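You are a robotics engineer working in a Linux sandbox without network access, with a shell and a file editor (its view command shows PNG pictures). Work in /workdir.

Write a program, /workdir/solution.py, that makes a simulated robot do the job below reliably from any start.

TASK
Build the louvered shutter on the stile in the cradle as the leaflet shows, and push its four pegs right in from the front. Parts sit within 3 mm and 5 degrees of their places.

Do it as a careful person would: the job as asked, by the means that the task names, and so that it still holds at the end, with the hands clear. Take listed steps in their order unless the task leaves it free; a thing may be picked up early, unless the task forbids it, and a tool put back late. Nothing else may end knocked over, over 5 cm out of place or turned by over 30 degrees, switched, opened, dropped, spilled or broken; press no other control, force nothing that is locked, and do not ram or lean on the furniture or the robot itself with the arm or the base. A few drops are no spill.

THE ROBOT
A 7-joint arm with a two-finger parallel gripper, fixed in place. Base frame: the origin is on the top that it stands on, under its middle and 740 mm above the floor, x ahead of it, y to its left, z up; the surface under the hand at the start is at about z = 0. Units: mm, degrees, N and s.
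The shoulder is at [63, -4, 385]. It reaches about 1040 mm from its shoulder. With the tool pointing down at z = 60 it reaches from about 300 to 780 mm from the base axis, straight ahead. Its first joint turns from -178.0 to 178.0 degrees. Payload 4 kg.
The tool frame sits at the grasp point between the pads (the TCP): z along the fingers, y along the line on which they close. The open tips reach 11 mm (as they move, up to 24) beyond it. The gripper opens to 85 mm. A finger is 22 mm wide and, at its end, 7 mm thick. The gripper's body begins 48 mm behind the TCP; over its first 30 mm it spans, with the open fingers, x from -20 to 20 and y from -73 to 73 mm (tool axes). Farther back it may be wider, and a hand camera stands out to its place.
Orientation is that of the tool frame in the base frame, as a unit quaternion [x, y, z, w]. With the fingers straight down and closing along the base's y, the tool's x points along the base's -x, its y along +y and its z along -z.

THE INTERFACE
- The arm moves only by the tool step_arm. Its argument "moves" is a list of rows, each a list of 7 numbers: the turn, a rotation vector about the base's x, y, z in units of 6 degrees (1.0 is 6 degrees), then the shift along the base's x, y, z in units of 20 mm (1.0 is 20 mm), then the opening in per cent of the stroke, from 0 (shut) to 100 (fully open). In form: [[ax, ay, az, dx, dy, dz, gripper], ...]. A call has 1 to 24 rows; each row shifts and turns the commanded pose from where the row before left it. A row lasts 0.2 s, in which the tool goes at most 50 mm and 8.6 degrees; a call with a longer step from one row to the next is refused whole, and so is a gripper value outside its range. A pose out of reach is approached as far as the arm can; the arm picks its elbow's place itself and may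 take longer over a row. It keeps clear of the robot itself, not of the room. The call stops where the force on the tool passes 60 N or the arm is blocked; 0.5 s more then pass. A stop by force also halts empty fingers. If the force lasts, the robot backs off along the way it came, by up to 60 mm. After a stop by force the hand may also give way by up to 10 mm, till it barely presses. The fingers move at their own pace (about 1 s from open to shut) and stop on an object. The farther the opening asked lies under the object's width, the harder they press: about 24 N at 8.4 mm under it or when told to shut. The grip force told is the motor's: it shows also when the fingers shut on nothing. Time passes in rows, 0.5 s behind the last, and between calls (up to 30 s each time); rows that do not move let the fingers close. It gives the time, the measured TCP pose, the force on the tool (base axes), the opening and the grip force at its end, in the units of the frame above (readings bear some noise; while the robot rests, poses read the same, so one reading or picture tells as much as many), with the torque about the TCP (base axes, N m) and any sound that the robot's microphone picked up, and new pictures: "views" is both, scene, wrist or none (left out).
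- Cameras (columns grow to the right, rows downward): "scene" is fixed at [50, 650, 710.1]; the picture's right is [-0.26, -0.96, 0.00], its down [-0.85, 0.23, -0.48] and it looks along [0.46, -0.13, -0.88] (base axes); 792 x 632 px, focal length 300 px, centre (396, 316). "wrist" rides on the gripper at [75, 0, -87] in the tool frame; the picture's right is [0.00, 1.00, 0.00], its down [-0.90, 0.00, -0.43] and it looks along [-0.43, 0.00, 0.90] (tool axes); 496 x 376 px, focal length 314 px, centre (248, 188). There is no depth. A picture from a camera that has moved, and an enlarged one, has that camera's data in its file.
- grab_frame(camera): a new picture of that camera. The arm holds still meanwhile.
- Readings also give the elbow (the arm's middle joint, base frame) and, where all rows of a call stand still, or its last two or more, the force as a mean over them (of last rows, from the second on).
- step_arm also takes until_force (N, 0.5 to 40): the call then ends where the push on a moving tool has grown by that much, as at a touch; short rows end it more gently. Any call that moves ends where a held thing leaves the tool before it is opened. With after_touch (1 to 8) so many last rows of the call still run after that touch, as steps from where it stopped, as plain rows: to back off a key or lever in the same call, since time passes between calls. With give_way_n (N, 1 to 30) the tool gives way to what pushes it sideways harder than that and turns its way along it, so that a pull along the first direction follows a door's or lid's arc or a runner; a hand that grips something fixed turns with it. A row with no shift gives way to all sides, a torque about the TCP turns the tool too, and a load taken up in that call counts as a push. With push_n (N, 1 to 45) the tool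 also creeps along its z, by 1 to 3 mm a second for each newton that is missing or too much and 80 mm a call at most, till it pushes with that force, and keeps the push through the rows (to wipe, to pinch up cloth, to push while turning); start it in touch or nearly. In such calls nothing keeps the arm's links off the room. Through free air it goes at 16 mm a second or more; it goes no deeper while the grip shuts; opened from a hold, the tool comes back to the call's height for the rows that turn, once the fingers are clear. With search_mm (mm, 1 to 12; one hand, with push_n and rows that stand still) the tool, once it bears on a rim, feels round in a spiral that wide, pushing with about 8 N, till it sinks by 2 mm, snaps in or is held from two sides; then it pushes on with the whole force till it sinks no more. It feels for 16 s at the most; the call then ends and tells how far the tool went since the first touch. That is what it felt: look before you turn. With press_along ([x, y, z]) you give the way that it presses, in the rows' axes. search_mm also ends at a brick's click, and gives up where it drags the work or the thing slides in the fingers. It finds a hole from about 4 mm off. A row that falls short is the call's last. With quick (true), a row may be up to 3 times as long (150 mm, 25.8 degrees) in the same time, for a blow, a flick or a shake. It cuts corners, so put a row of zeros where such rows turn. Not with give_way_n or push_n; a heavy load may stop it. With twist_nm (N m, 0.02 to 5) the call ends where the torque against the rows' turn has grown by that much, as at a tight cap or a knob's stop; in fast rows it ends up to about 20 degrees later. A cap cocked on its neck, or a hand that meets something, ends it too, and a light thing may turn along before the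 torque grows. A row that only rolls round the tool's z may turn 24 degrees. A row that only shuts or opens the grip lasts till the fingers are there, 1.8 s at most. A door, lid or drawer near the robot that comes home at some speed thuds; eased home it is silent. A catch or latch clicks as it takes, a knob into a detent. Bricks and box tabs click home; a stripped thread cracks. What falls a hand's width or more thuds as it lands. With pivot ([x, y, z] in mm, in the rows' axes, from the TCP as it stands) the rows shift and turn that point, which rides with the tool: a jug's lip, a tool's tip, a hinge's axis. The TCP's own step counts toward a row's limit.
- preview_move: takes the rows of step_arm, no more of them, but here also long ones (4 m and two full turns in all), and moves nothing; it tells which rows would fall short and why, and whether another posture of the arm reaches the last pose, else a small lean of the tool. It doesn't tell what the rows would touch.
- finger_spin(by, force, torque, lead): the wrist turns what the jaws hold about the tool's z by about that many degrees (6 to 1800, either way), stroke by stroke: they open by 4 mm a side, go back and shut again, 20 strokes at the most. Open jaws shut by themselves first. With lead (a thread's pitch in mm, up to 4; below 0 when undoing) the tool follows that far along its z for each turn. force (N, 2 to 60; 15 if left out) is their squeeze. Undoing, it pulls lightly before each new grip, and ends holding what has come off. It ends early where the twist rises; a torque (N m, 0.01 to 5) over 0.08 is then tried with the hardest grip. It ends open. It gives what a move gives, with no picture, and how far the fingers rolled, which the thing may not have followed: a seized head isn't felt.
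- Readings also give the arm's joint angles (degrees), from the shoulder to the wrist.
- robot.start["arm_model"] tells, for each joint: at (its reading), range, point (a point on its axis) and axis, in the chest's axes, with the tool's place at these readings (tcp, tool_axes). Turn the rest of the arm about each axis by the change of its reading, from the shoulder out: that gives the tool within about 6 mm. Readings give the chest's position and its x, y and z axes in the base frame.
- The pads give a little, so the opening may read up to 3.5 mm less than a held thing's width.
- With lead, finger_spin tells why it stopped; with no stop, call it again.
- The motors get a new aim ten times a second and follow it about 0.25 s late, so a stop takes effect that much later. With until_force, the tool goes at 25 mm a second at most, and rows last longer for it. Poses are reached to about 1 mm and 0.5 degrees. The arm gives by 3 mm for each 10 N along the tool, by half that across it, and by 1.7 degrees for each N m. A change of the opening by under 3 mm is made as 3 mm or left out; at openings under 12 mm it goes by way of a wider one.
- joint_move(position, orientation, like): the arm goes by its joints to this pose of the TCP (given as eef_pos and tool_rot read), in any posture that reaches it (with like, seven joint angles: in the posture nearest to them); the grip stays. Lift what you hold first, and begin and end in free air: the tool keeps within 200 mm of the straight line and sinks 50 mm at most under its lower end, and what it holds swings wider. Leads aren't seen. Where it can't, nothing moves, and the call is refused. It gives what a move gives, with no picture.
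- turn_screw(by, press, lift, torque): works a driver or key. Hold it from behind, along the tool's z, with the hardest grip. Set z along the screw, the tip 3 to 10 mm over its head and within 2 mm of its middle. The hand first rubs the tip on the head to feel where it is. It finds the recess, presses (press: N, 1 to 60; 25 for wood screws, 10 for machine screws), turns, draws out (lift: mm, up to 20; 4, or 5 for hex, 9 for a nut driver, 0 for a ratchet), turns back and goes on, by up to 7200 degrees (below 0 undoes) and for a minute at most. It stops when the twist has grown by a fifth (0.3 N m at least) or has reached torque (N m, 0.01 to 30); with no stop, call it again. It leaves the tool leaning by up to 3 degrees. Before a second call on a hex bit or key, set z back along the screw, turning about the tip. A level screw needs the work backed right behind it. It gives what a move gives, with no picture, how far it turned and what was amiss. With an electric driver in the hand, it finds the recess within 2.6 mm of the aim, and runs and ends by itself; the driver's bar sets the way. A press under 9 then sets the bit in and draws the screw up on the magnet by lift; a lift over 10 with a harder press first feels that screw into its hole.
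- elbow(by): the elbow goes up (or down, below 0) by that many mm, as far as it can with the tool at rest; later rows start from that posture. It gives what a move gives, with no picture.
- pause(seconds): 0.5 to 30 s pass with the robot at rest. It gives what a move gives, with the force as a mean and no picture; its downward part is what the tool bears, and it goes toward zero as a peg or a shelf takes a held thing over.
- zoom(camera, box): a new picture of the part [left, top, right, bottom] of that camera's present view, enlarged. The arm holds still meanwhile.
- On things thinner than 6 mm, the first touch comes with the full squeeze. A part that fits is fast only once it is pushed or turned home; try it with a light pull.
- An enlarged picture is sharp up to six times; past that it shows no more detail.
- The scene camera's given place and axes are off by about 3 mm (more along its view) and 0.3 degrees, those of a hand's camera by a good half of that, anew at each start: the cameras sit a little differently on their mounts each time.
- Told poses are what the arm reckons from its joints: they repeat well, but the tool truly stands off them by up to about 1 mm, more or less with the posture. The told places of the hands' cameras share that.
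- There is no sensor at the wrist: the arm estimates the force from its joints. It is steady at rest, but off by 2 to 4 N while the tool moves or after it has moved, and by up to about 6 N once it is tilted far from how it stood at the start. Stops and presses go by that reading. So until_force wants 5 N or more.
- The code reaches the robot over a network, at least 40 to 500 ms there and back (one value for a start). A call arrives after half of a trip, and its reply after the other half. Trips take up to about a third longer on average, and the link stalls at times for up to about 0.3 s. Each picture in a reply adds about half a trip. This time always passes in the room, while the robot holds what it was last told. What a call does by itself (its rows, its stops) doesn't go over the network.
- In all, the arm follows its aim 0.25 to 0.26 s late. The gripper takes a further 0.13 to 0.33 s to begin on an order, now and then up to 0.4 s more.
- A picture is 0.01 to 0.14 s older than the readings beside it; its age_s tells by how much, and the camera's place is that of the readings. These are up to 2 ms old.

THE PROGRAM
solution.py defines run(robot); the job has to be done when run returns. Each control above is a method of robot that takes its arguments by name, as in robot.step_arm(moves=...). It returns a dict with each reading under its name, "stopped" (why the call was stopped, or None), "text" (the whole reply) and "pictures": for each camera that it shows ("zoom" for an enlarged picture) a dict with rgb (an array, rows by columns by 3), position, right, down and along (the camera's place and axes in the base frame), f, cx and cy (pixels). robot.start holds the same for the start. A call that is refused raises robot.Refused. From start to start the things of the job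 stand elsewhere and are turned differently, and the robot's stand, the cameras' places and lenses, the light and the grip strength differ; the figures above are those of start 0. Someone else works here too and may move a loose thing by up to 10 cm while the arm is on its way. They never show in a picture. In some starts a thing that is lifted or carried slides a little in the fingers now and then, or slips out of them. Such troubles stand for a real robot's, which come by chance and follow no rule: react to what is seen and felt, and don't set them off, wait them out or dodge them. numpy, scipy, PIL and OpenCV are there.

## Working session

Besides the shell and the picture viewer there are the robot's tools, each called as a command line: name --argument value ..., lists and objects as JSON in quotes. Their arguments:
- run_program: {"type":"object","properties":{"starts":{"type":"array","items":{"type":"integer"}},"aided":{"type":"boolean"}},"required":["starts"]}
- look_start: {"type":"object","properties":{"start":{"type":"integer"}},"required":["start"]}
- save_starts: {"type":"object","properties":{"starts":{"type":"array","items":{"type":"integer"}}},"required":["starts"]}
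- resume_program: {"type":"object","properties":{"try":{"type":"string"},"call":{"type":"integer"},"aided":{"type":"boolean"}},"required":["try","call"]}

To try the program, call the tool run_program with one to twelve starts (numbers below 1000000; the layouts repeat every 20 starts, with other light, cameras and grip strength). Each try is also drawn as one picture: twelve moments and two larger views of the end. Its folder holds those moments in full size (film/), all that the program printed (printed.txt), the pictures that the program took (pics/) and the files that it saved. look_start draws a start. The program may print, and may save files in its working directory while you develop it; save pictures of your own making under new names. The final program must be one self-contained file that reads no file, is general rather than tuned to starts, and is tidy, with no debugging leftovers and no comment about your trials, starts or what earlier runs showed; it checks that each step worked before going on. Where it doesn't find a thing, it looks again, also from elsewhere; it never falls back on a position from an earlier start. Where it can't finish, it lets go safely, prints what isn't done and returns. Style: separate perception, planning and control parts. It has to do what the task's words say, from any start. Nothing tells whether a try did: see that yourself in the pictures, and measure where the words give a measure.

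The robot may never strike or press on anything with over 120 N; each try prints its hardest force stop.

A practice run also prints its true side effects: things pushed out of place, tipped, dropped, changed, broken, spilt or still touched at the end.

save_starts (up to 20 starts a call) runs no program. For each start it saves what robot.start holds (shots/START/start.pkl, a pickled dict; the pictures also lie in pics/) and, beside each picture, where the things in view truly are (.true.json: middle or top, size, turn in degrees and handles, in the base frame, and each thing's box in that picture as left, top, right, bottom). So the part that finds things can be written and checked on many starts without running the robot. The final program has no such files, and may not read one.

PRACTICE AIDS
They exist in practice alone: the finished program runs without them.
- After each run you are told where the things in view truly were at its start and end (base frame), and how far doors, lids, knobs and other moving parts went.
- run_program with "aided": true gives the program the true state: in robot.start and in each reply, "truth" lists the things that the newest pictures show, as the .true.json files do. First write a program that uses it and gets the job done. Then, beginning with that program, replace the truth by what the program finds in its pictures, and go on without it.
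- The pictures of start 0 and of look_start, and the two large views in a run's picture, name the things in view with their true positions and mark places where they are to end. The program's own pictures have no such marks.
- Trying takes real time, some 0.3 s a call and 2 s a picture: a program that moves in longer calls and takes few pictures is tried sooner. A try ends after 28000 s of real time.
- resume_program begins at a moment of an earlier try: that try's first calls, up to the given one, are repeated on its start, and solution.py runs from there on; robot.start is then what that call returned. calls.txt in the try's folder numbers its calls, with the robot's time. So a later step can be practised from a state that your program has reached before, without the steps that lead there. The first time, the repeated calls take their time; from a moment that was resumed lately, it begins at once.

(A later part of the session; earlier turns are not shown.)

View /workdir/tmp/m0.png

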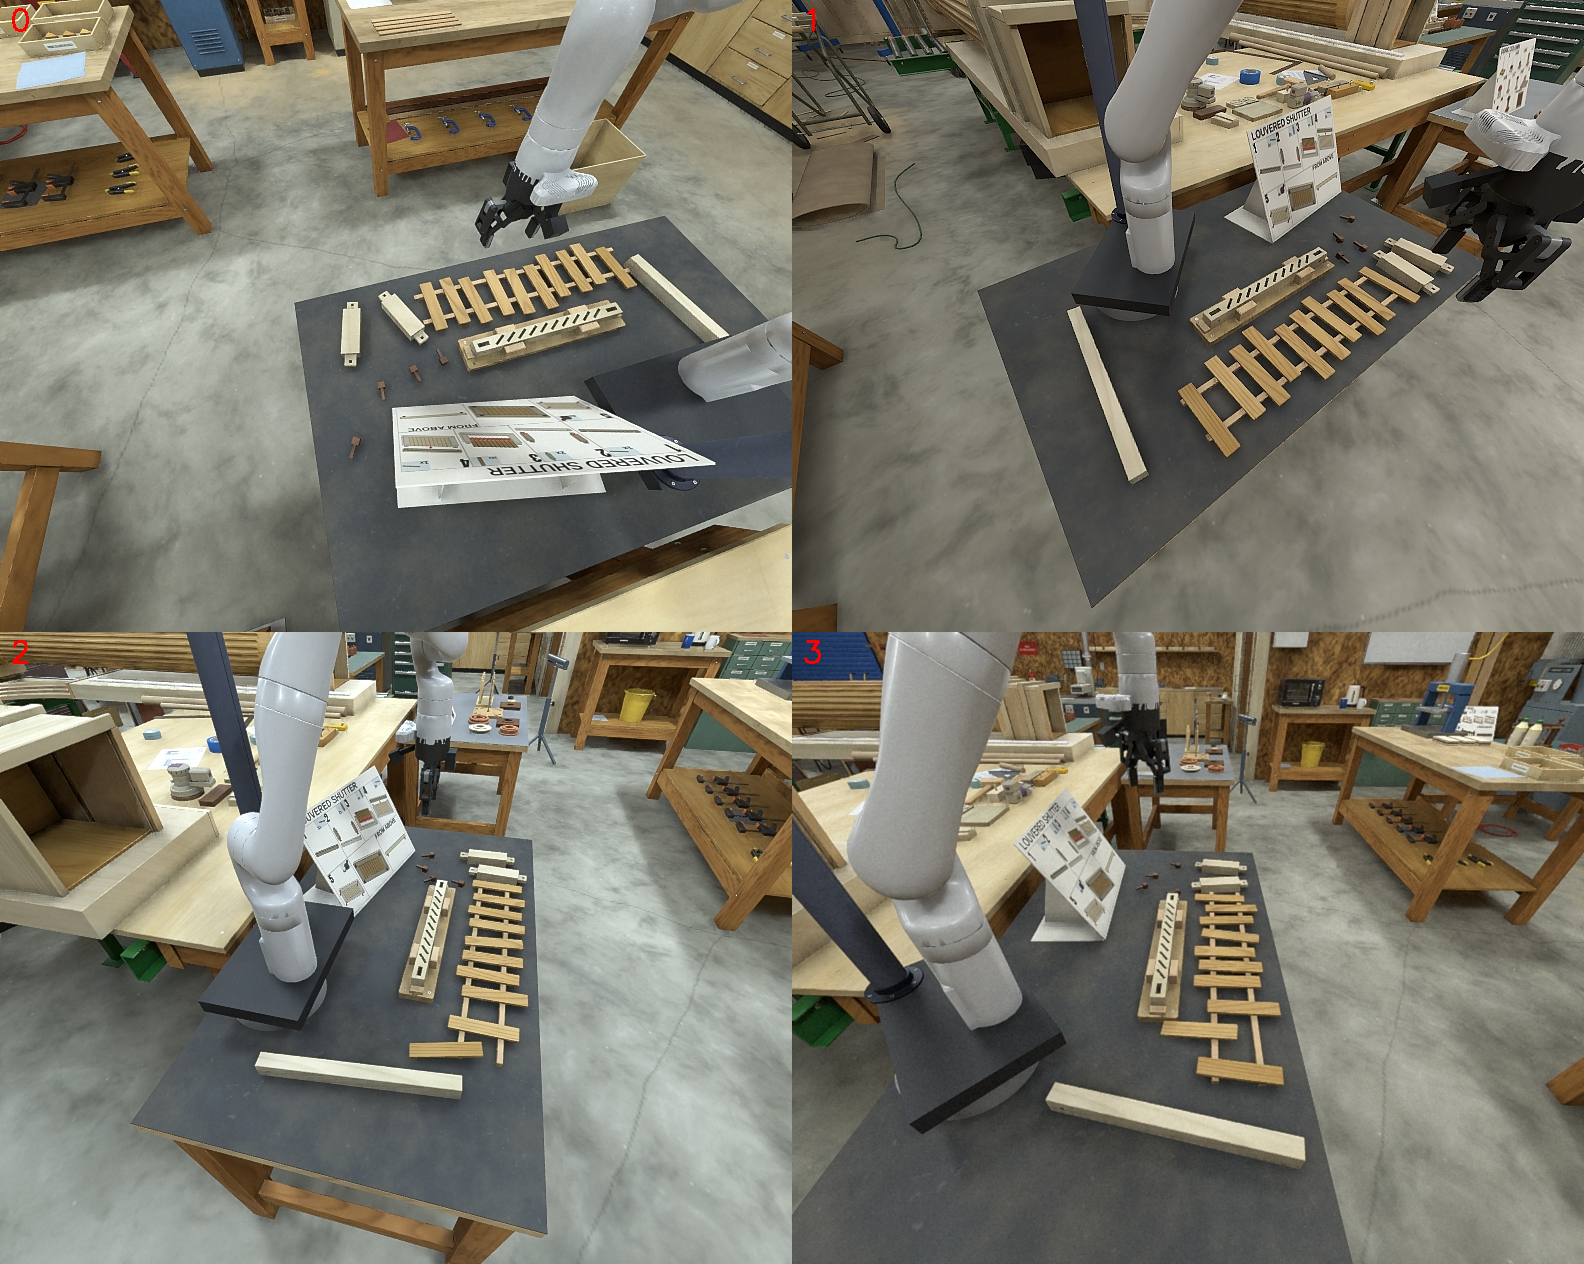

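View /workdir/tmp/m1.png

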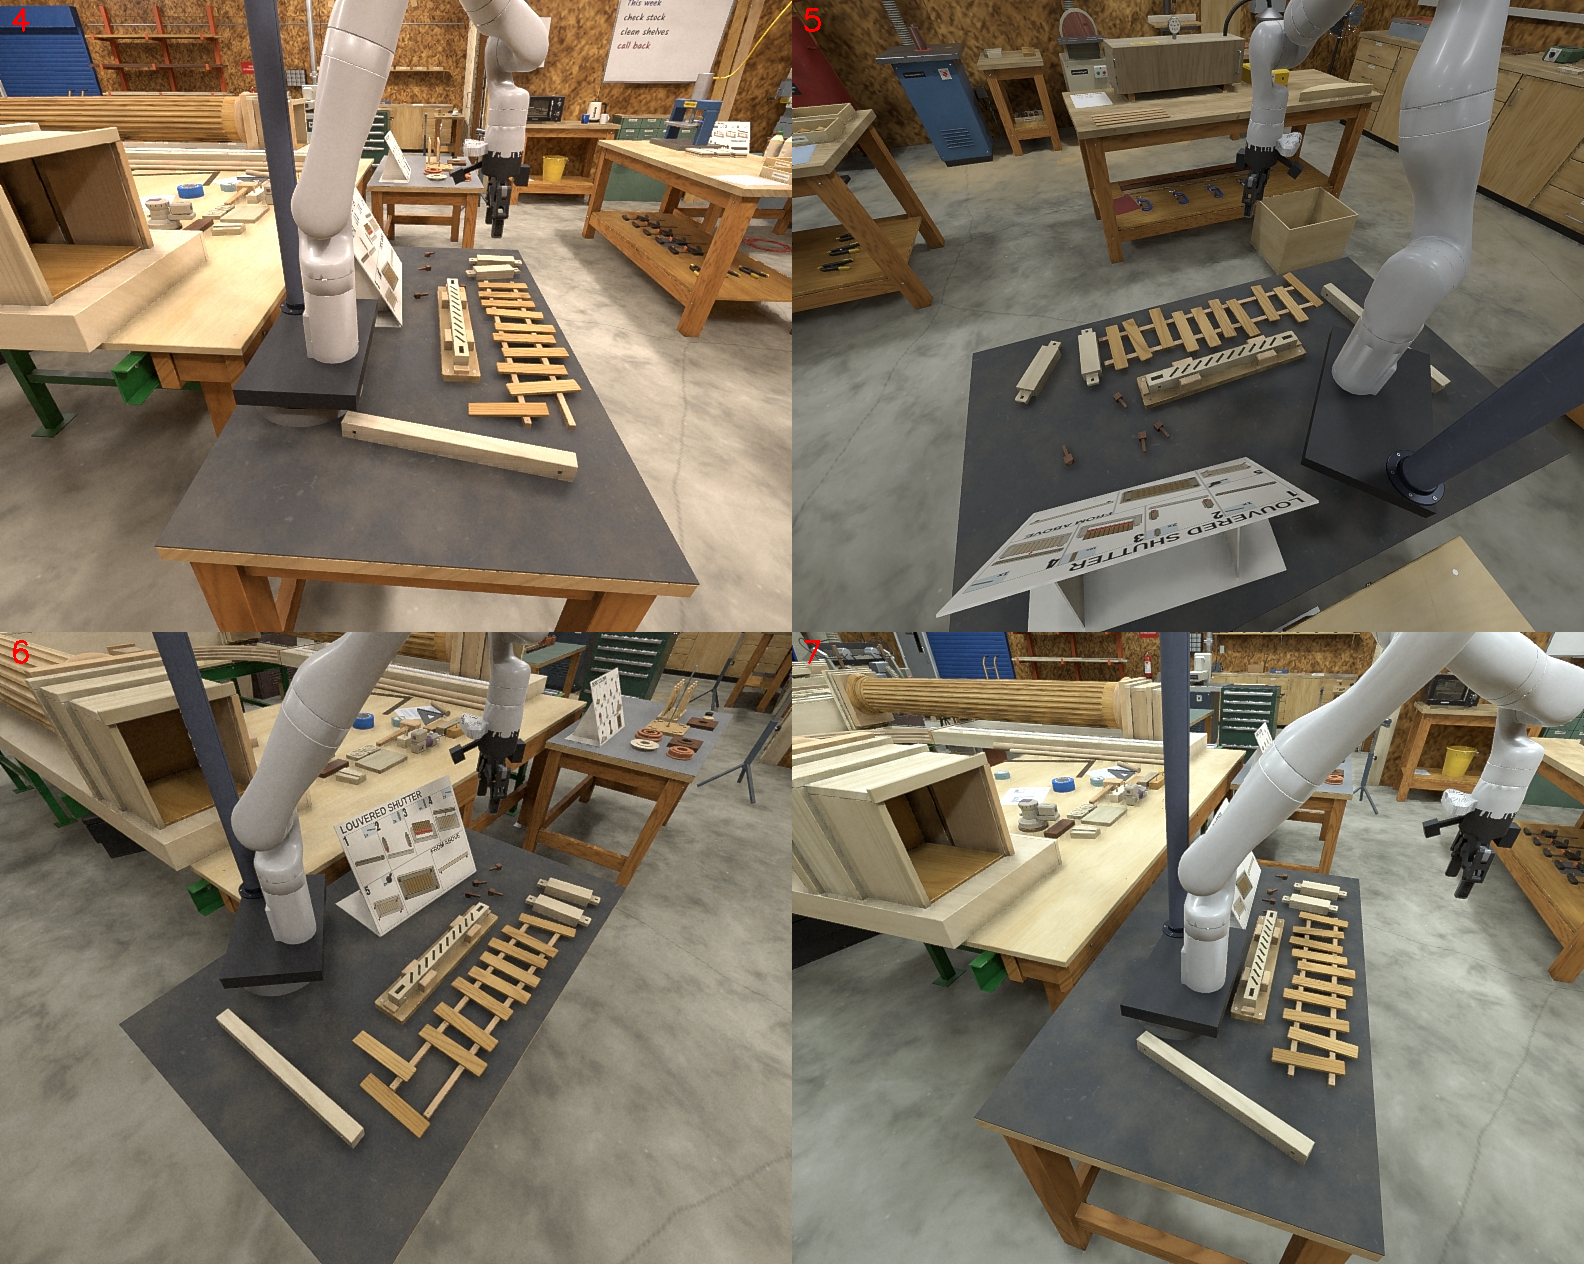

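View /workdir/tmp/m2.png

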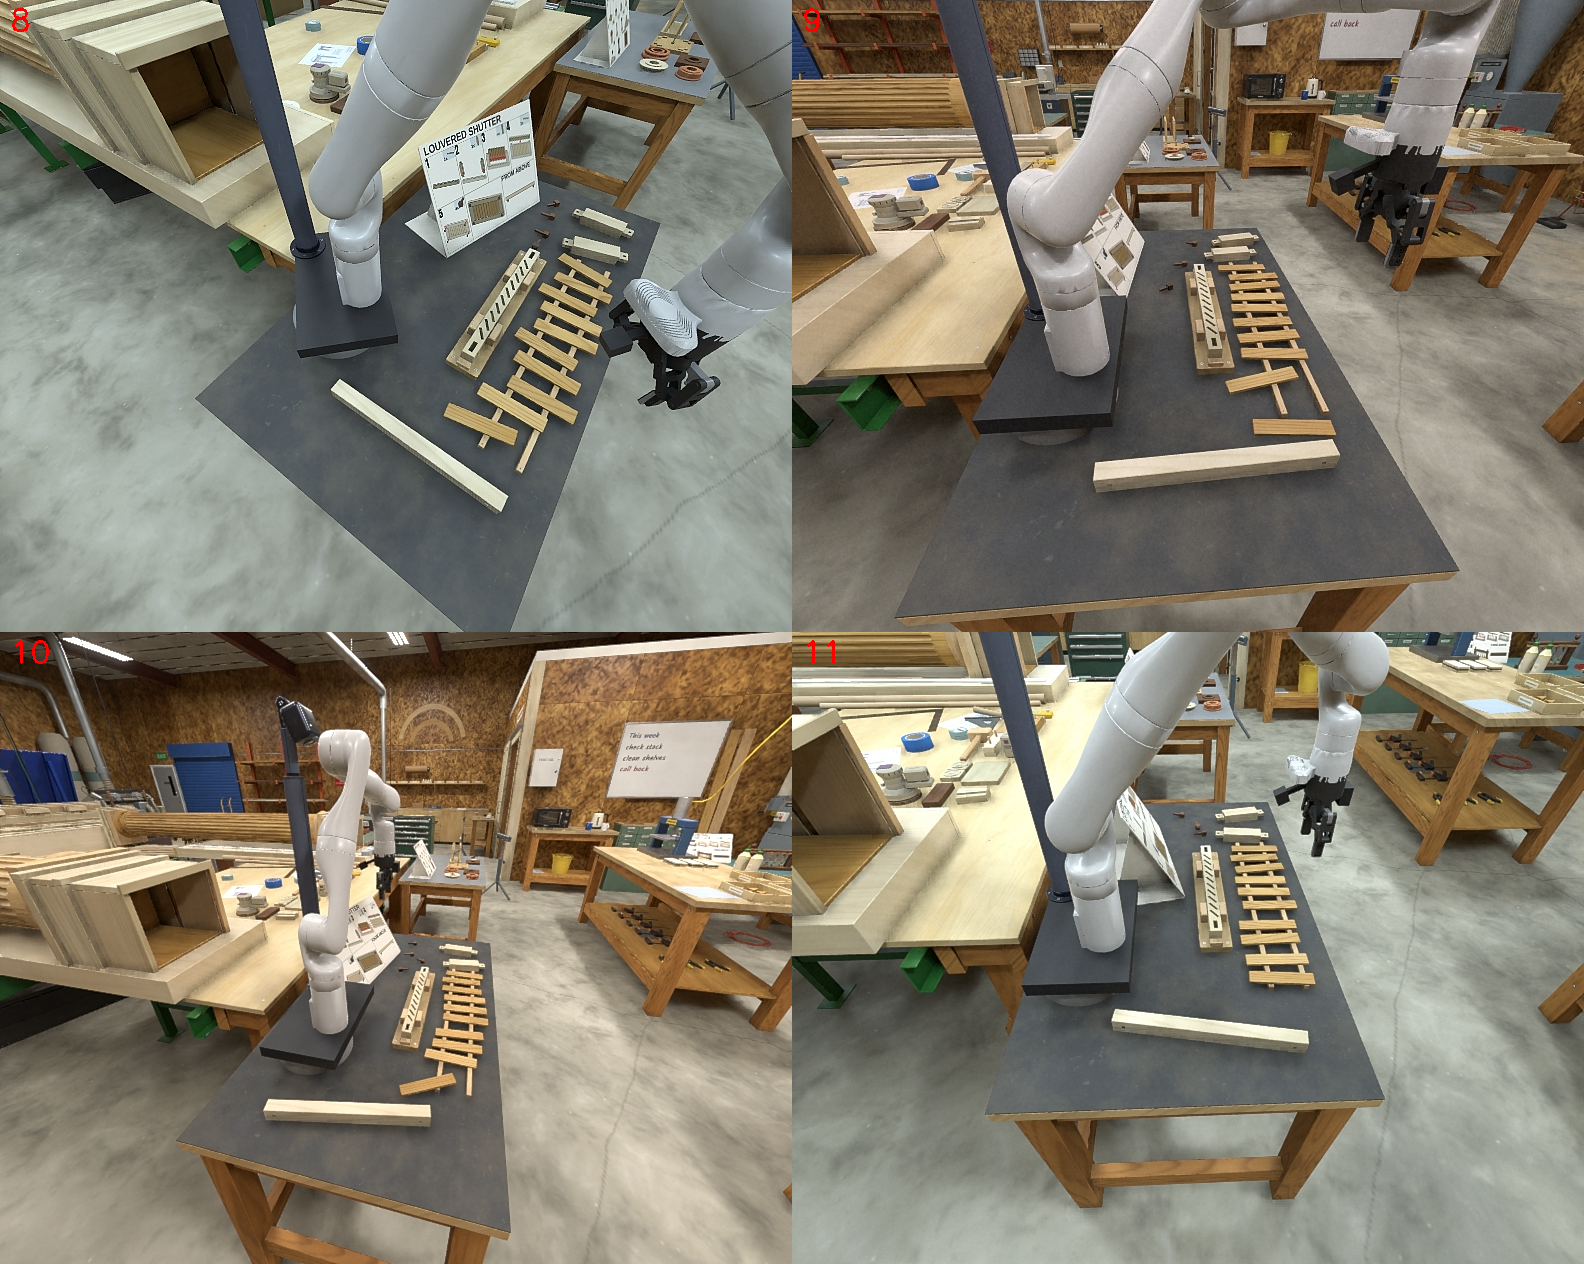

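```bash
cd /workdir; cat > solution.py <<'E'
import numpy as np
from PIL import Image
def run(robot):
    def z(name, cam, box):
        r = robot.zoom(camera=cam, box=box)
        p = r['pictures']['zoom']
        print(name, p['rgb'].shape, p['f'], p['cx'], p['cy'], r['text'][:300])
        Image.fromarray(p['rgb']).save(name + '.png')
    z('leaf', 'scene', [410, 95, 550, 260])
    z('leaf2', 'scene', [415, 120, 505, 200])
    z('cradle', 'scene', [435, 240, 560, 385])
    z('pegs', 'scene', [520, 185, 640, 275])
    print([a for a in dir(robot) if not a.startswith('_')])
E
```

```text
(no output)
```

run_program --starts '[8]' --aided true

```text
start 8: the program ran to its end; ended at 3 s after 4 calls; force stops 0; side effects: none; picture: runs/003_start8/film.png
truly, at the start (base frame, mm): upper shutter stile middle [112.0, -325.0, 18.0], turned 135.0 degrees; tenoned shutter rail middle [742.0, 104.0, 15.0], turned 58.0 degrees; tenoned shutter rail middle [826.0, 209.0, 15.0], turned 43.0 degrees; louver slat middle [257.0, -315.0, 13.0], turned 53.0 degrees; louver slat middle [334.0, -294.0, 15.0], turned 46.0 degrees; louver slat middle [403.0, -290.0, 15.0], turned 44.0 degrees; louver slat middle [440.0, -233.0, 15.0], turned 43.0 degrees; louver slat middle [464.0, -176.0, 15.0], turned 40.0 degrees; louver slat middle [525.0, -152.0, 15.0], turned 48.0 degrees; louver slat middle [561.0, -107.0, 15.0], turned 45.0 degrees; louver slat middle [581.0, -51.0, 15.0], turned 43.0 degrees; louver slat middle [639.0, -20.0, 15.0], turned 44.0 degrees; louver slat middle [674.0, 37.0, 15.0], turned 33.0 degrees; square walnut peg middle [595.0, 163.0, 8.0], turned -46.0 degrees; square walnut peg middle [629.0, 207.0, 8.0], turned 41.0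 degrees; square walnut peg middle [683.0, 280.0, 8.0], turned 49.0 degrees
truly, at the end (base frame, mm): upper shutter stile middle [112.0, -325.0, 18.0], turned 135.0 degrees; tenoned shutter rail middle [742.0, 104.0, 15.0], turned 58.0 degrees; tenoned shutter rail middle [826.0, 209.0, 15.0], turned 43.0 degrees; louver slat middle [257.0, -315.0, 13.0], turned 53.0 degrees; louver slat middle [334.0, -294.0, 15.0], turned 46.0 degrees; louver slat middle [403.0, -290.0, 15.0], turned 44.0 degrees; louver slat middle [440.0, -233.0, 15.0], turned 43.0 degrees; louver slat middle [464.0, -176.0, 15.0], turned 40.0 degrees; louver slat middle [525.0, -152.0, 15.0], turned 48.0 degrees; louver slat middle [561.0, -107.0, 15.0], turned 45.0 degrees; louver slat middle [581.0, -51.0, 15.0], turned 43.0 degrees; louver slat middle [639.0, -20.0, 15.0], turned 44.0 degrees; louver slat middle [674.0, 37.0, 15.0], turned 33.0 degrees; square walnut peg middle [595.0, 163.0, 8.0], turned -46.0 degrees; square walnut peg middle [629.0, 207.0, 8.0], turned 41.0 degrees; square walnut peg middle [683.0, 280.0, 8.0], turned 49.0 degrees
leaf (632, 792, 3) 1299.0 74.3 846.5 3.83 times; it has an f, cx and cy of its own
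leaf2 (632, 792, 3) 2679.1 -109.6 1548.4 7.90 times; it has an f, cx and cy of its own
cradle (632, 792, 3) 1478.1 -46.4 331.3 4.36 times; it has an f, cx and cy of its own
pegs (632, 792, 3) 2238.2 -818.4 883.6 6.60 times; it has an f, cx and cy of its own
['Refused', 'start']
```

```bash
cd /workdir; ls -R runs/003_start8; cat runs/003_start8/calls.txt
```

```text
runs/003_start8:
calls.txt
cradle.png
film
film.png
leaf.png
leaf2.png
pegs.png
pics
printed.txt
solution.py

runs/003_start8/film:
00_0s.png
01_0s.png
02_0s.png
03_0s.png
04_0s.png
05_0s.png
06_3s.png
07_3s.png
08_3s.png
09_3s.png
10_3s.png
11_3s.png

runs/003_start8/pics:
000_scene.json
000_scene.png
000_wrist.json
000_wrist.png
001_zoom.json
001_zoom.png
002_zoom.json
002_zoom.png
003_zoom.json
003_zoom.png
004_zoom.json
004_zoom.png
1 0.2 s zoom
2 1.2 s zoom
3 2.0 s zoom
4 2.9 s zoom
```

View /workdir/runs/003_start8/leaf.png

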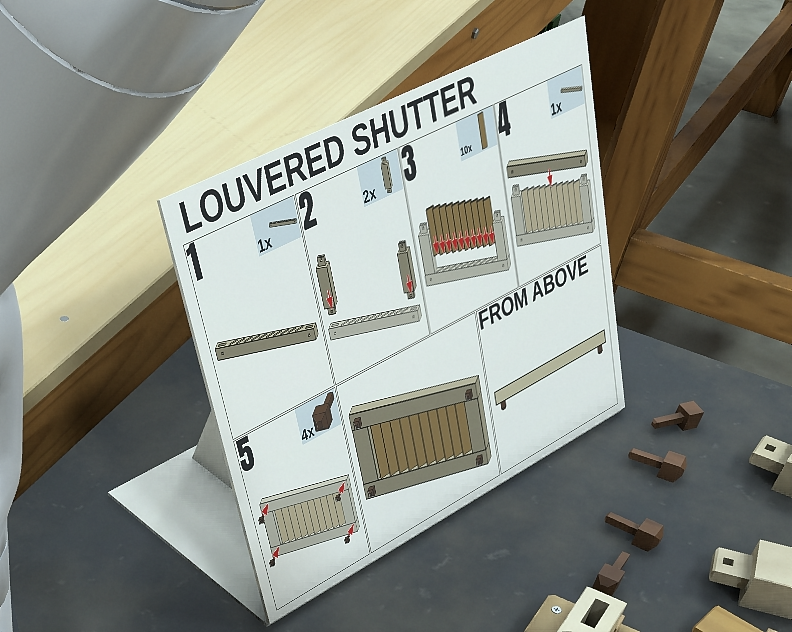

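View /workdir/runs/003_start8/cradle.png

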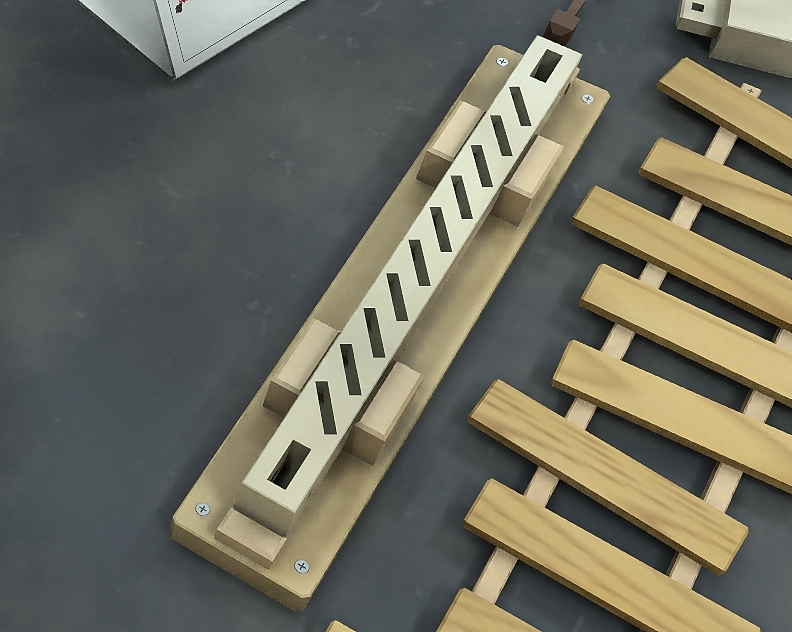

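```bash
mkdir -p /workdir/dev; cd /workdir; cat > dev/lib0.py <<'E'
import numpy as np, pickle
from PIL import Image
from scipy.spatial.transform import Rotation as Rot
def unit(v):
    v=np.asarray(v,float); return v/np.linalg.norm(v)
def frame(z,y):
    z=unit(z); y=np.asarray(y,float); y=unit(y-z*(y@z)); return np.column_stack([np.cross(y,z),y,z])
CAMP=np.array([75.,0,-87]); 
CAMR=np.column_stack([[0,1,0],unit([-0.9036,0,-0.4283]),unit([-0.4283,0,0.9036])])
class A:
    def __init__(s,robot):
        s.r=robot; s.last=robot.start; s.g=100; s.n=0
    @property
    def p(s): return np.array(s.last['eef_pos'])
    @property
    def R(s): return Rot.from_quat(s.last['tool_rot']).as_matrix()
    def rows(s,p,R,v=40,w=8):
        d=np.asarray(p,float)-s.p; rv=Rot.from_matrix(R@s.R.T).as_rotvec(degrees=True)
        n=int(max(1,np.ceil(np.linalg.norm(d)/v),np.ceil(np.linalg.norm(rv)/w)))
        return [list(rv/n/6)+list(d/n/20)+[s.g]]*n
    def go(s,p,R=None,v=40,w=8,**k):
        R=s.R if R is None else R
        rows=s.rows(p,R,v,w)
        for i in range(0,len(rows),24):
            s.last=s.r.step_arm(moves=rows[i:i+24],**k)
            if s.last['stopped']: print('stopped',s.last['stopped']); break
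        print('go',np.round(p,1),'err',np.round(s.p-p,1),round(np.degrees(Rot.from_matrix(R@s.R.T).magnitude()),2),'F',s.last['ft_force'],'q',s.last['joint angles'],'t',s.last['time'])
        return s.last
    def jm(s,p,R,**k):
        try:
            s.last=s.r.joint_move(position=list(map(float,p)),orientation=list(Rot.from_matrix(R).as_quat()),**k)
            print('jm',np.round(p,1),'err',np.round(s.p-p,1),'q',s.last['joint angles'],'t',s.last['time'],s.last['stopped'])
        except s.r.Refused as e: print('refused',e)
    def grip(s,g):
        s.g=g; s.last=s.r.step_arm(moves=[[0,0,0,0,0,0,g]]); print('grip',g,s.last['width'],s.last['grip_force'],s.last['time'])
    def campose(s,target,along,right,dist):
        along=unit(along); right=np.asarray(right,float); right=unit(right-along*(right@along))
        C=np.column_stack([right,np.cross(along,right),along]); R=C@CAMR.T
        return np.asarray(target)-along*dist-R@CAMP, R
    def shot(s,name,cam='wrist',box=None):
        if box is None: p=s.r.grab_frame(camera=cam)['pictures'][cam]
        else: p=s.r.zoom(camera=cam,box=[int(b) for b in box])['pictures']['zoom']
        p=dict(p); p['tcp']=s.p; p['R']=s.R
        Image.fromarray(p['rgb']).save(name+'.png'); pickle.dump(p,open(name+'.pkl','wb')); return p
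def proj(c,P):
    d=np.asarray(P,float)-c['position']; z=d@c['along']
    return np.stack([c['cx']+c['f']*(d@c['right'])/z,c['cy']+c['f']*(d@c['down'])/z],-1)
def ray(c,uv):
    uv=np.asarray(uv,float)
    return c['along']+((uv[...,0:1]-c['cx'])*c['right']+(uv[...,1:2]-c['cy'])*c['down'])/c['f']
def onz(c,uv,z):
    r=ray(c,uv); return c['position']+r*((z-c['position'][2])/r[...,2:3])
E
python3 - <<'E'
import sys; sys.path.insert(0,'/workdir/dev')
from lib0 import *
d=pickle.load(open('/workdir/shots/0/start.pkl','rb'))
c=d['pictures']['scene']
for z in (40,48,55): print(onz(c,[[474,345],[617,306]],z))
print(onz(c,[[396,507],[606,492],[295,303],[666,216]],0))
d=pickle.load(open('/workdir/shots/8/start.pkl','rb'))
c=d['pictures']['scene']
print(onz(c,[[444,257],[541,200],[403,226]],0))
E
```

```text
[[277.48765566 391.88997075  40.        ]
 [281.75521157  -8.9305683   40.        ]]
[[274.7717905  394.97142163  48.        ]
 [278.98839812  -1.06391474  48.        ]]
[[272.39540848 397.66769115  55.        ]
 [276.56743635   5.81940712  55.        ]]
[[   4.80128289  662.38638821    0.        ]
 [ -83.44440519  241.29268899    0.        ]
 [ 539.23742997  806.36688255    0.        ]
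 [ 554.38332479 -414.59086718    0.        ]]
[[314.61843245 169.30181704   0.        ]
 [704.24727836 368.3073814    0.        ]
 [223.22282004 323.4460588    0.        ]]
```

```bash
cd /workdir; cat dev/lib0.py > solution.py; cat >> solution.py <<'E'
def run(robot):
    a=A(robot)
    # over the stile
    for i,y in enumerate((330,195,80)):
        p,R=a.campose([277,y,50],[0,0,-1],[0,1,0],220)
        a.go(p,R); a.shot(f'top{i}')
        a.shot(f'topz{i}',box=[98,100,398,270])
    # from the front
    p,R=a.campose([290,350,40],[-1,0,-0.9],[0,1,0],250)
    print(robot.preview_move(moves=a.rows(p,R)[:24])['text'])
    a.go(p,R); a.shot('front'); a.shot('frontz',box=[188,128,328,248])
    p,R=a.campose([-40,440,160],[-1,0,-0.35],[0,1,0],480)
    a.go(p,R); a.shot('leaf'); a.shot('leafz',box=[90,60,410,310])
    a.shot('leafz1',box=[90,60,250,200]);a.shot('leafz2',box=[250,60,410,200]);a.shot('leafz3',box=[90,170,250,310]);a.shot('leafz4',box=[250,170,410,310])
E
```

```text
(no output)
```

run_program --starts '[0]'

```text
start 0: the program ran to its end; ended at 19 s after 20 calls; force stops 0; side effects: none; picture: runs/004_start0/film.png
truly, at the start (base frame, mm): upper shutter stile middle [213.0, -181.0, 18.0], turned -170.0 degrees; tenoned shutter rail middle [408.0, 538.0, 15.0], turned 112.0 degrees; tenoned shutter rail middle [399.0, 676.0, 15.0], turned 77.0 degrees; louver slat middle [396.0, -91.0, 15.0], turned 93.0 degrees; louver slat middle [429.0, -23.0, 15.0], turned 88.0 degrees; louver slat middle [418.0, 30.0, 15.0], turned 90.0 degrees; louver slat middle [420.0, 95.0, 15.0], turned 90.0 degrees; louver slat middle [396.0, 146.0, 15.0], turned 90.0 degrees; louver slat middle [399.0, 209.0, 15.0], turned 86.0 degrees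; louver slat middle [410.0, 265.0, 15.0], turned 88.0 degrees; louver slat middle [405.0, 337.0, 15.0], turned 93.0 degrees; louver slat middle [418.0, 390.0, 15.0], turned 92.0 degrees; louver slat middle [418.0, 450.0, 15.0], turned 89.0 degrees; square walnut peg middle [277.0, 477.0, 8.0], turned -82.0 degrees; square walnut peg middle [253.0, 550.0, 8.0], turned 103.0 degrees; square walnut peg middle [236.0, 638.0, 8.0], turned 85.0 degrees
truly, at the end (base frame, mm): upper shutter stile middle [213.0, -181.0, 18.0], turned -170.0 degrees; tenoned shutter rail middle [408.0, 538.0, 15.0], turned 112.0 degrees; tenoned shutter rail middle [399.0, 676.0, 15.0], turned 77.0 degrees; louver slat middle [396.0, -91.0, 15.0], turned 93.0 degrees; louver slat middle [429.0, -23.0, 15.0], turned 88.0 degrees; louver slat middle [418.0, 30.0, 15.0], turned 90.0 degrees; louver slat middle [420.0, 95.0, 15.0], turned 90.0 degrees; louver slat middle [396.0, 146.0, 15.0], turned 90.0 degrees; louver slat middle [399.0, 209.0, 15.0], turned 86.0 degrees; louver slat middle [410.0, 265.0, 15.0], turned 88.0 degrees; louver slat middle [405.0, 337.0, 15.0], turned 93.0 degrees; louver slat middle [418.0, 390.0, 15.0], turned 92.0 degrees; louver slat middle [418.0, 450.0, 15.0], turned 89.0 degrees; square walnut peg middle [277.0, 477.0, 8.0], turned -82.0 degrees; square walnut peg middle [253.0, 550.0, 8.0], turned 103.0 degrees; square walnut peg middle [236.0, 638.0, 8.0], turned 85.0 degrees
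go [307.5 330.  159.3] err [-0.4  0.3 -0.6] 0.24 F [-0.3, 0.5, 2.1] q [31.6, 47.0, -15.2, 93.8, -7.1, 59.1, 141.0] t 1.5
go [307.5 195.  159.3] err [ 0.1 -1.   1.3] 0.24 F [-0.2, 1.3, 1.2] q [16.8, 40.5, -14.5, 109.8, -3.8, 52.9, 152.8] t 4.7
go [307.5  80.  159.3] err [-0.   0.5 -0.3] 0.13 F [-1.2, -0.3, 0.2] q [-1.5, 38.7, -18.5, 117.0, 6.1, 50.6, 159.3] t 7.6
would fall short: row 7, 8 (row 7: joint 6 at its end (1 is at the shoulder); short by 9.0 mm and 2.0 degrees; no clear posture reaches the last pose from here; it does with the tool turned by [8.0, 0.0, -29.0] degrees about the base axes)
go [413.9 350.  110.5] err [-16.  -41.6   7.1] 7.61 F [-2.8, -0.2, 2.5] q [18.8, 91.1, -34.7, 31.3, 0.1, 117.5, 141.6] t 12.2
go [318.6 440.  253.2] err [  77.  -129.2 -132.8] 29.74 F [-3.3, -0.3, 2.5] q [18.6, 90.8, -34.9, 32.2, -0.6, 117.0, 141.1] t 14.7
```

```bash
cd /workdir; cat > dev/mont.py <<'E'
import sys, numpy as np
from PIL import Image, ImageDraw
# usage: mont.py out ncols scale files...
out=sys.argv[1]; nc=int(sys.argv[2]); sc=float(sys.argv[3]); fs=sys.argv[4:]
ims=[Image.open(f).convert('RGB') for f in fs]
ims=[i.resize((int(i.width*sc),int(i.height*sc)),Image.LANCZOS) for i in ims]
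w=max(i.width for i in ims); h=max(i.height for i in ims)
M=Image.new('RGB',(w*nc,h*((len(ims)+nc-1)//nc)))
for k,(i,f) in enumerate(zip(ims,fs)):
    ImageDraw.Draw(i).text((3,3),f.split('/')[-1],fill=(255,0,0))
    M.paste(i,((k%nc)*w,(k//nc)*h))
M.save(out)
E
cd runs/004_start0; python3 ../../dev/mont.py ../../tmp/a.png 3 1 top0.png top1.png top2.png topz0.png topz1.png topz2.png front.png frontz.png leaf.png
```

```text
(no output)
```

View /workdir/tmp/a.png

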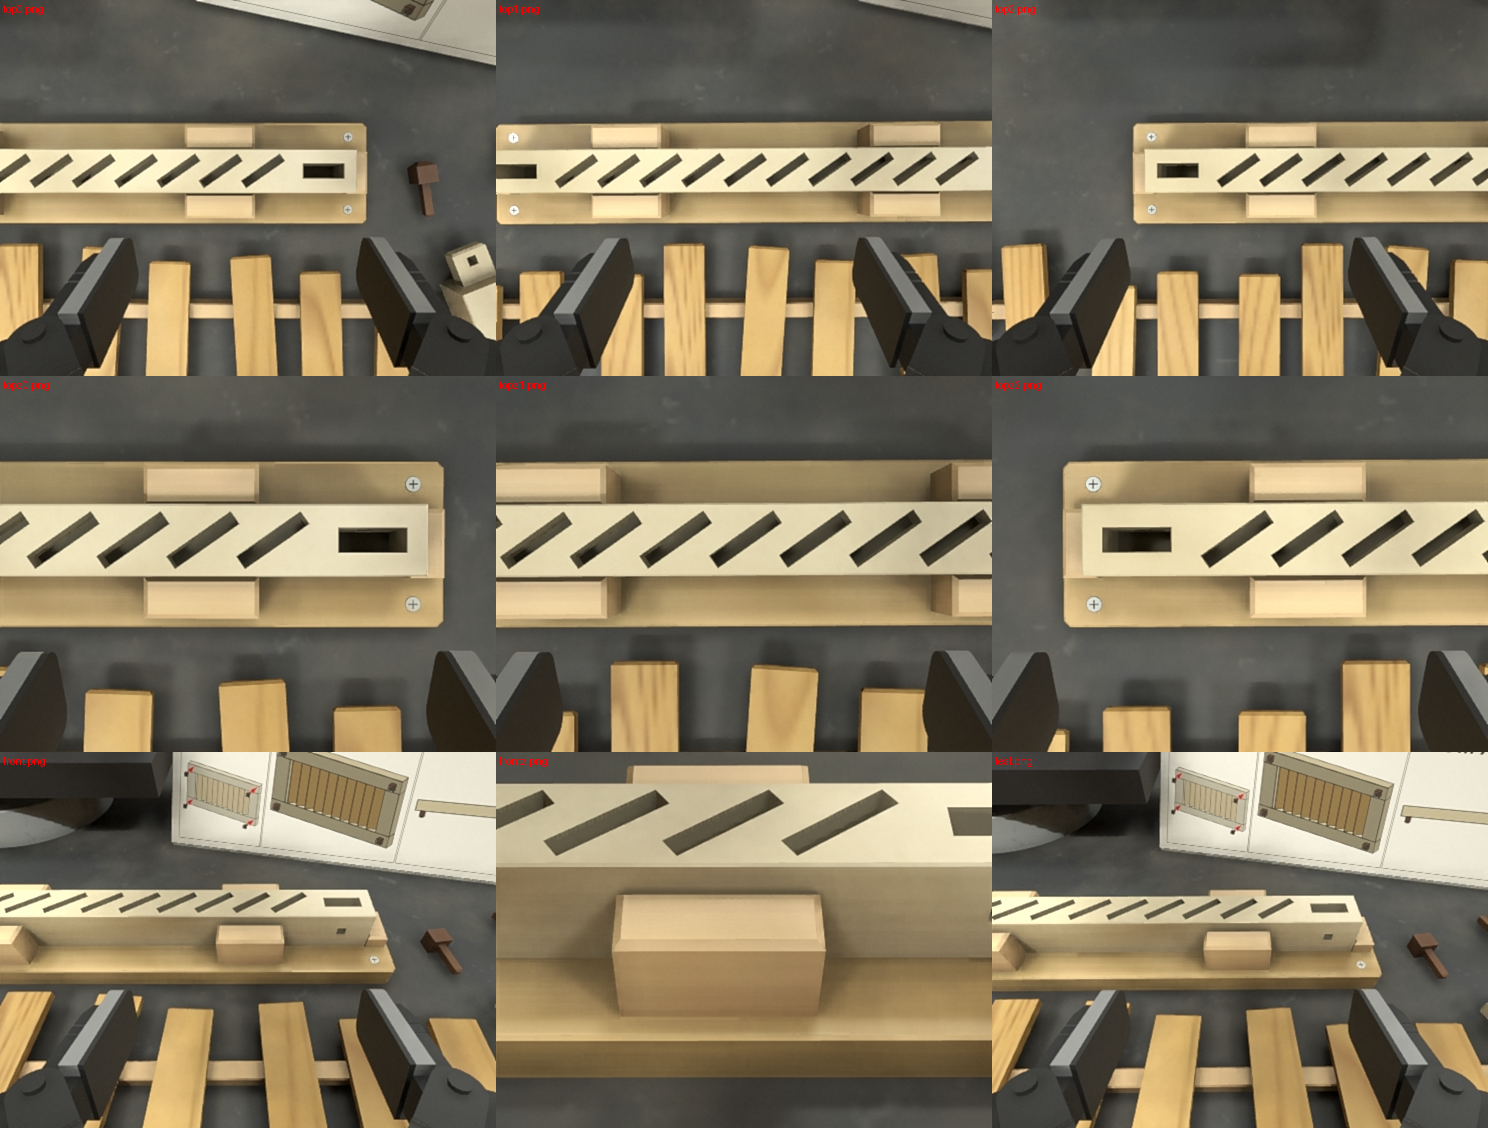

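```bash
cd /workdir; cat dev/lib0.py > solution.py; cat >> solution.py <<'E'
def run(robot):
    a=A(robot)
    T=robot.start['truth']
    st=[t for t in T if 'stile' in t['name']][0]
    c=np.array(st['centre']); yw=np.radians(st['yaw']); ax=np.array([np.cos(yw),np.sin(yw),0]); n=np.cross([0,0,1],ax)
    R=frame([0,0,-1],-n if (-n)@a.R[:,1]>0 else n)
    a.go(c+[0,0,200],R); a.shot('st0')
    a.go(c+[0,0,50]); a.go(c+[0,0,5],v=15); a.shot('st1'); a.grip(0); a.shot('st2')
    a.go(c+[0,0,350]); print(robot.pause(seconds=1)['text'])
    cam=robot.start['pictures']['scene']
    tgt=cam['position']+unit([0.3,0.45,-0.6])*330
    # tool pointing toward the camera roughly
    z=unit([-0.1,-1,0.35])
    R2=frame(z,[0,0,1])
    print(tgt)
    a.jm(tgt,R2)
    s=a.shot('u0','scene')
    for k,d in enumerate((-160,-80,0,80,160)):
        uv=proj(cam,a.p+a.R[:,0]*d+a.R[:,2]*15)
        a.shot(f'uz{k}','scene',[uv[0]-66,uv[1]-53,uv[0]+66,uv[1]+53])
E
```

```text
(no output)
```

run_program --starts '[8]' --aided true

```text
start 8: the program ran to its end; ended at 20 s after 16 calls; force stops 0; side effects: shutter stile1 is still touched; picture: runs/005_start8/film.png
truly, at the start (base frame, mm): upper shutter stile middle [112.0, -325.0, 18.0], turned 135.0 degrees; tenoned shutter rail middle [742.0, 104.0, 15.0], turned 58.0 degrees; tenoned shutter rail middle [826.0, 209.0, 15.0], turned 43.0 degrees; louver slat middle [257.0, -315.0, 13.0], turned 53.0 degrees; louver slat middle [334.0, -294.0, 15.0], turned 46.0 degrees; louver slat middle [403.0, -290.0, 15.0], turned 44.0 degrees; louver slat middle [440.0, -233.0, 15.0], turned 43.0 degrees; louver slat middle [464.0, -176.0, 15.0], turned 40.0 degrees; louver slat middle [525.0, -152.0, 15.0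], turned 48.0 degrees; louver slat middle [561.0, -107.0, 15.0], turned 45.0 degrees; louver slat middle [581.0, -51.0, 15.0], turned 43.0 degrees; louver slat middle [639.0, -20.0, 15.0], turned 44.0 degrees; louver slat middle [674.0, 37.0, 15.0], turned 33.0 degrees; square walnut peg middle [595.0, 163.0, 8.0], turned -46.0 degrees; square walnut peg middle [629.0, 207.0, 8.0], turned 41.0 degrees; square walnut peg middle [683.0, 280.0, 8.0], turned 49.0 degrees
truly, at the end (base frame, mm): upper shutter stile middle [111.0, -324.0, 362.0], turned 135.0 degrees; tenoned shutter rail middle [742.0, 104.0, 15.0], turned 58.0 degrees; tenoned shutter rail middle [826.0, 209.0, 15.0], turned 43.0 degrees; louver slat middle [257.0, -315.0, 13.0], turned 53.0 degrees; louver slat middle [334.0, -294.0, 15.0], turned 46.0 degrees; louver slat middle [403.0, -290.0, 15.0], turned 44.0 degrees; louver slat middle [440.0, -233.0, 15.0], turned 43.0 degrees; louver slat middle [464.0, -176.0, 15.0], turned 40.0 degrees; louver slat middle [525.0, -152.0, 15.0], turned 48.0 degrees; louver slat middle [561.0, -107.0, 15.0], turned 45.0 degrees; louver slat middle [581.0, -51.0, 15.0], turned 43.0 degrees; louver slat middle [639.0, -20.0, 15.0], turned 44.0 degrees; louver slat middle [674.0, 37.0, 15.0], turned 33.0 degrees; square walnut peg middle [595.0, 163.0, 8.0], turned -46.0 degrees; square walnut peg middle [629.0, 207.0, 8.0], turned 41.0 degrees; square walnut peg middle [683.0, 280.0, 8.0], turned 49.0 degrees
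go [ 112. -325.  218.] err [ 0.   0.1 -0.3] 0.41 F [-0.6, 0.6, 0.0] q [-67.3, 20.1, 18.0, 124.4, -10.8, 36.9, -132.1] t 2.5
go [ 112. -325.   68.] err [0.5 0.5 0.1] 0.28 F [-1.3, -0.6, 1.6] q [-78.1, 43.5, 4.3, 129.4, -23.9, 7.9, -119.9] t 5.0
go [ 112. -325.   23.] err [-0.3 -0.4 -0.3] 0.0 F [-1.6, -0.8, 1.2] q [-81.6, 51.5, -0.3, 128.4, -25.0, 0.1, -118.5] t 6.7
grip 0 30.0 38.4 9.4
go [ 112. -325.  368.] err [-0.6  1.  -0.5] 0.22 F [-1.0, -0.4, -1.8] q [-60.7, 5.2, 22.8, 108.9, -2.4, 66.3, -140.5] t 13.0
time: 14.9
eef_pos: [111.4, -324.4, 367.3]
tool_rot: [0.382, 0.924, 0.001, 0.002]
ft_force: [-1.0, -0.3, -1.5]
mean force: [-1.01, -0.35, -1.51]
wrist_torque: [0.05, -0.08, 0.0]
width: 30.0
grip_force: 38.6
joint angles: [-60.8, 5.3, 22.7, 108.9, -2.5, 66.2, -140.4]
elbow: [74.9, -38.9, 803.9]
chest position: [0.0, -0.1, 384.8]
chest axes: [[1.0, 0.0, 0.0], [0.0, 1.0, 0.0], [0.0, 0.0, 1.0]]
[ 172.5589232  -316.1616152   464.98215361]
refused it found no way there; nothing moved
```

```bash
cd /workdir; cat > dev/kin0.py <<'E'
import numpy as np, pickle
from scipy.spatial.transform import Rotation as Rot
def rotm(ax,a):
    x,y,z=ax; c,s=np.cos(a),np.sin(a); C=1-c
    return np.array([[c+x*x*C,x*y*C-z*s,x*z*C+y*s],[y*x*C+z*s,c+y*y*C,y*z*C-x*s],[z*x*C-y*s,z*y*C+x*s,c+z*z*C]])
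class Kin:
    def __init__(s,start):
        m=start['arm_model']; o=np.array(start['chest position'])
        s.q0=np.radians(m['at']); s.pt=np.array(m['point'])+o; s.ax=np.array(m['axis']); s.ax/=np.linalg.norm(s.ax,axis=1)[:,None]
        s.tcp=np.array(m['tcp'])+o; s.R0=Rot.from_matrix(np.array(m['tool_axes']).T).as_matrix(); s.lim=np.radians(m['range'])
    def fk(s,q):
        R=np.eye(3); t=np.zeros(3); P=[];Ax=[]
        for i in range(7):
            P.append(R@s.pt[i]+t); Ax.append(R@s.ax[i])
            Ri=rotm(s.ax[i],q[i]-s.q0[i]); t=t+R@(s.pt[i]-Ri@s.pt[i]); R=R@Ri
        return R@s.tcp+t,R@s.R0,np.array(P),np.array(Ax)
    def ik(s,p,R,q,it=60):
        q=q.copy()
        for _ in range(it):
            p1,R1,P,Ax=s.fk(q)
            e=np.r_[p-p1,300*Rot.from_matrix(R@R1.T).as_rotvec()]
            if np.linalg.norm(e)<0.3: return q,True
            J=np.vstack([np.cross(Ax,p1-P).T,300*Ax.T])
            free=np.ones(7,bool)
            for _ in range(3):
                Jf=J*free
                dq=Jf.T@np.linalg.solve(Jf@Jf.T+100*np.eye(6),e)
                hit=((q<=s.lim[:,0]+1e-6)&(dq<0))|((q>=s.lim[:,1]-1e-6)&(dq>0))
                if not hit.any(): break
                free&=~hit
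            dq*=min(1,0.4/max(1e-9,np.abs(dq).max()))
            q=np.clip(q+dq,s.lim[:,0],s.lim[:,1])
        return q,False
if __name__=='__main__':
    np.set_printoptions(precision=1,suppress=True,linewidth=150)
    for n in (0,8):
        k=Kin(pickle.load(open(f'shots/{n}/start.pkl','rb')))
        p,R,P,Ax=k.fk(np.zeros(7)); print(p,R,P,Ax,sep='\n')
        for q in ([18.8, 91.1, -34.7, 31.3, 0.1, 117.5, 141.6],[-1.5, 38.7, -18.5, 117.0, 6.1, 50.6, 159.3],[-81.6, 51.5, -0.3, 128.4, -25.0, 0.1, -118.5]):
            print(k.fk(np.radians(q))[0])
E
python3 dev/kin0.py
cat > tmp/ortho.py <<'E'
import sys; sys.path.insert(0,'/workdir/dev')
from lib0 import *
import cv2
ims=[]
for s in range(20):
    d=pickle.load(open(f'/workdir/shots/{s}/start.pkl','rb')); c=d['pictures']['scene']
    X,Y=np.meshgrid(np.arange(-200,950,4.),np.arange(900,-560,-4.))
    uv=proj(c,np.dstack([X,Y,X*0+50])).astype(np.float32)
    im=cv2.remap(c['rgb'],uv[...,0],uv[...,1],cv2.INTER_LINEAR)
    for g in range(-200,1000,200):
        cv2.line(im,((g+200)//4,0),((g+200)//4,400),(0,90,255),1) 
        cv2.line(im,(0,(900-g)//4),(400,(900-g)//4),(0,90,255),1)
    cv2.circle(im,(65,225),3,(255,0,0),-1)
    cv2.putText(im,str(s),(5,20),0,0.7,(255,0,0),2); ims.append(im)
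Image.fromarray(np.vstack([np.hstack(ims[i*5:i*5+5]) for i in range(4)])).save('/workdir/tmp/a.png')
E
python3 tmp/ortho.py
```

```text
[  60.1    1.2 1429.4]
[[-1. -0. -0.]
 [ 0. -1. -0.]
 [-0. -0.  1.]]
[[  60.1   -0.1  256.5]
 [  60.1   -5.5  384.8]
 [  60.1  -11.9  595.2]
 [  60.1   -5.4  805.6]
 [  60.1    0.9 1014. ]
 [  60.1    1.2 1119.9]
 [  60.2    1.2 1287.3]]
[[ 0.  0.  1.]
 [-0.  1.  0.]
 [-0. -0. -1.]
 [ 0.  1. -0.]
 [ 0. -0. -1.]
 [ 0.  1.  0.]
 [ 0.  0. -1.]]
[398.4 308.2 117.8]
[307.8  80.1 158.6]
[ 112.4 -325.9   23. ]
[  60.     1.2 1429.6]
[[-1.  0.  0.]
 [-0. -1.  0.]
 [ 0.  0.  1.]]
[[  60.    -0.1  256.5]
 [  60.    -5.5  384.8]
 [  59.9  -11.9  595.2]
 [  59.9   -5.5  805.6]
 [  59.9    0.9 1014.1]
 [  59.9    1.  1120.1]
 [  60.     1.2 1287.5]]
[[ 0.  0.  1.]
 [ 0.  1.  0.]
 [ 0.  0. -1.]
 [-0.  1.  0.]
 [-0.  0. -1.]
 [-0.  1.  0.]
 [-0. -0. -1.]]
[398.3 308.2 117.8]
[307.7  80.2 158.5]
[ 112.2 -325.8   22.9]
```

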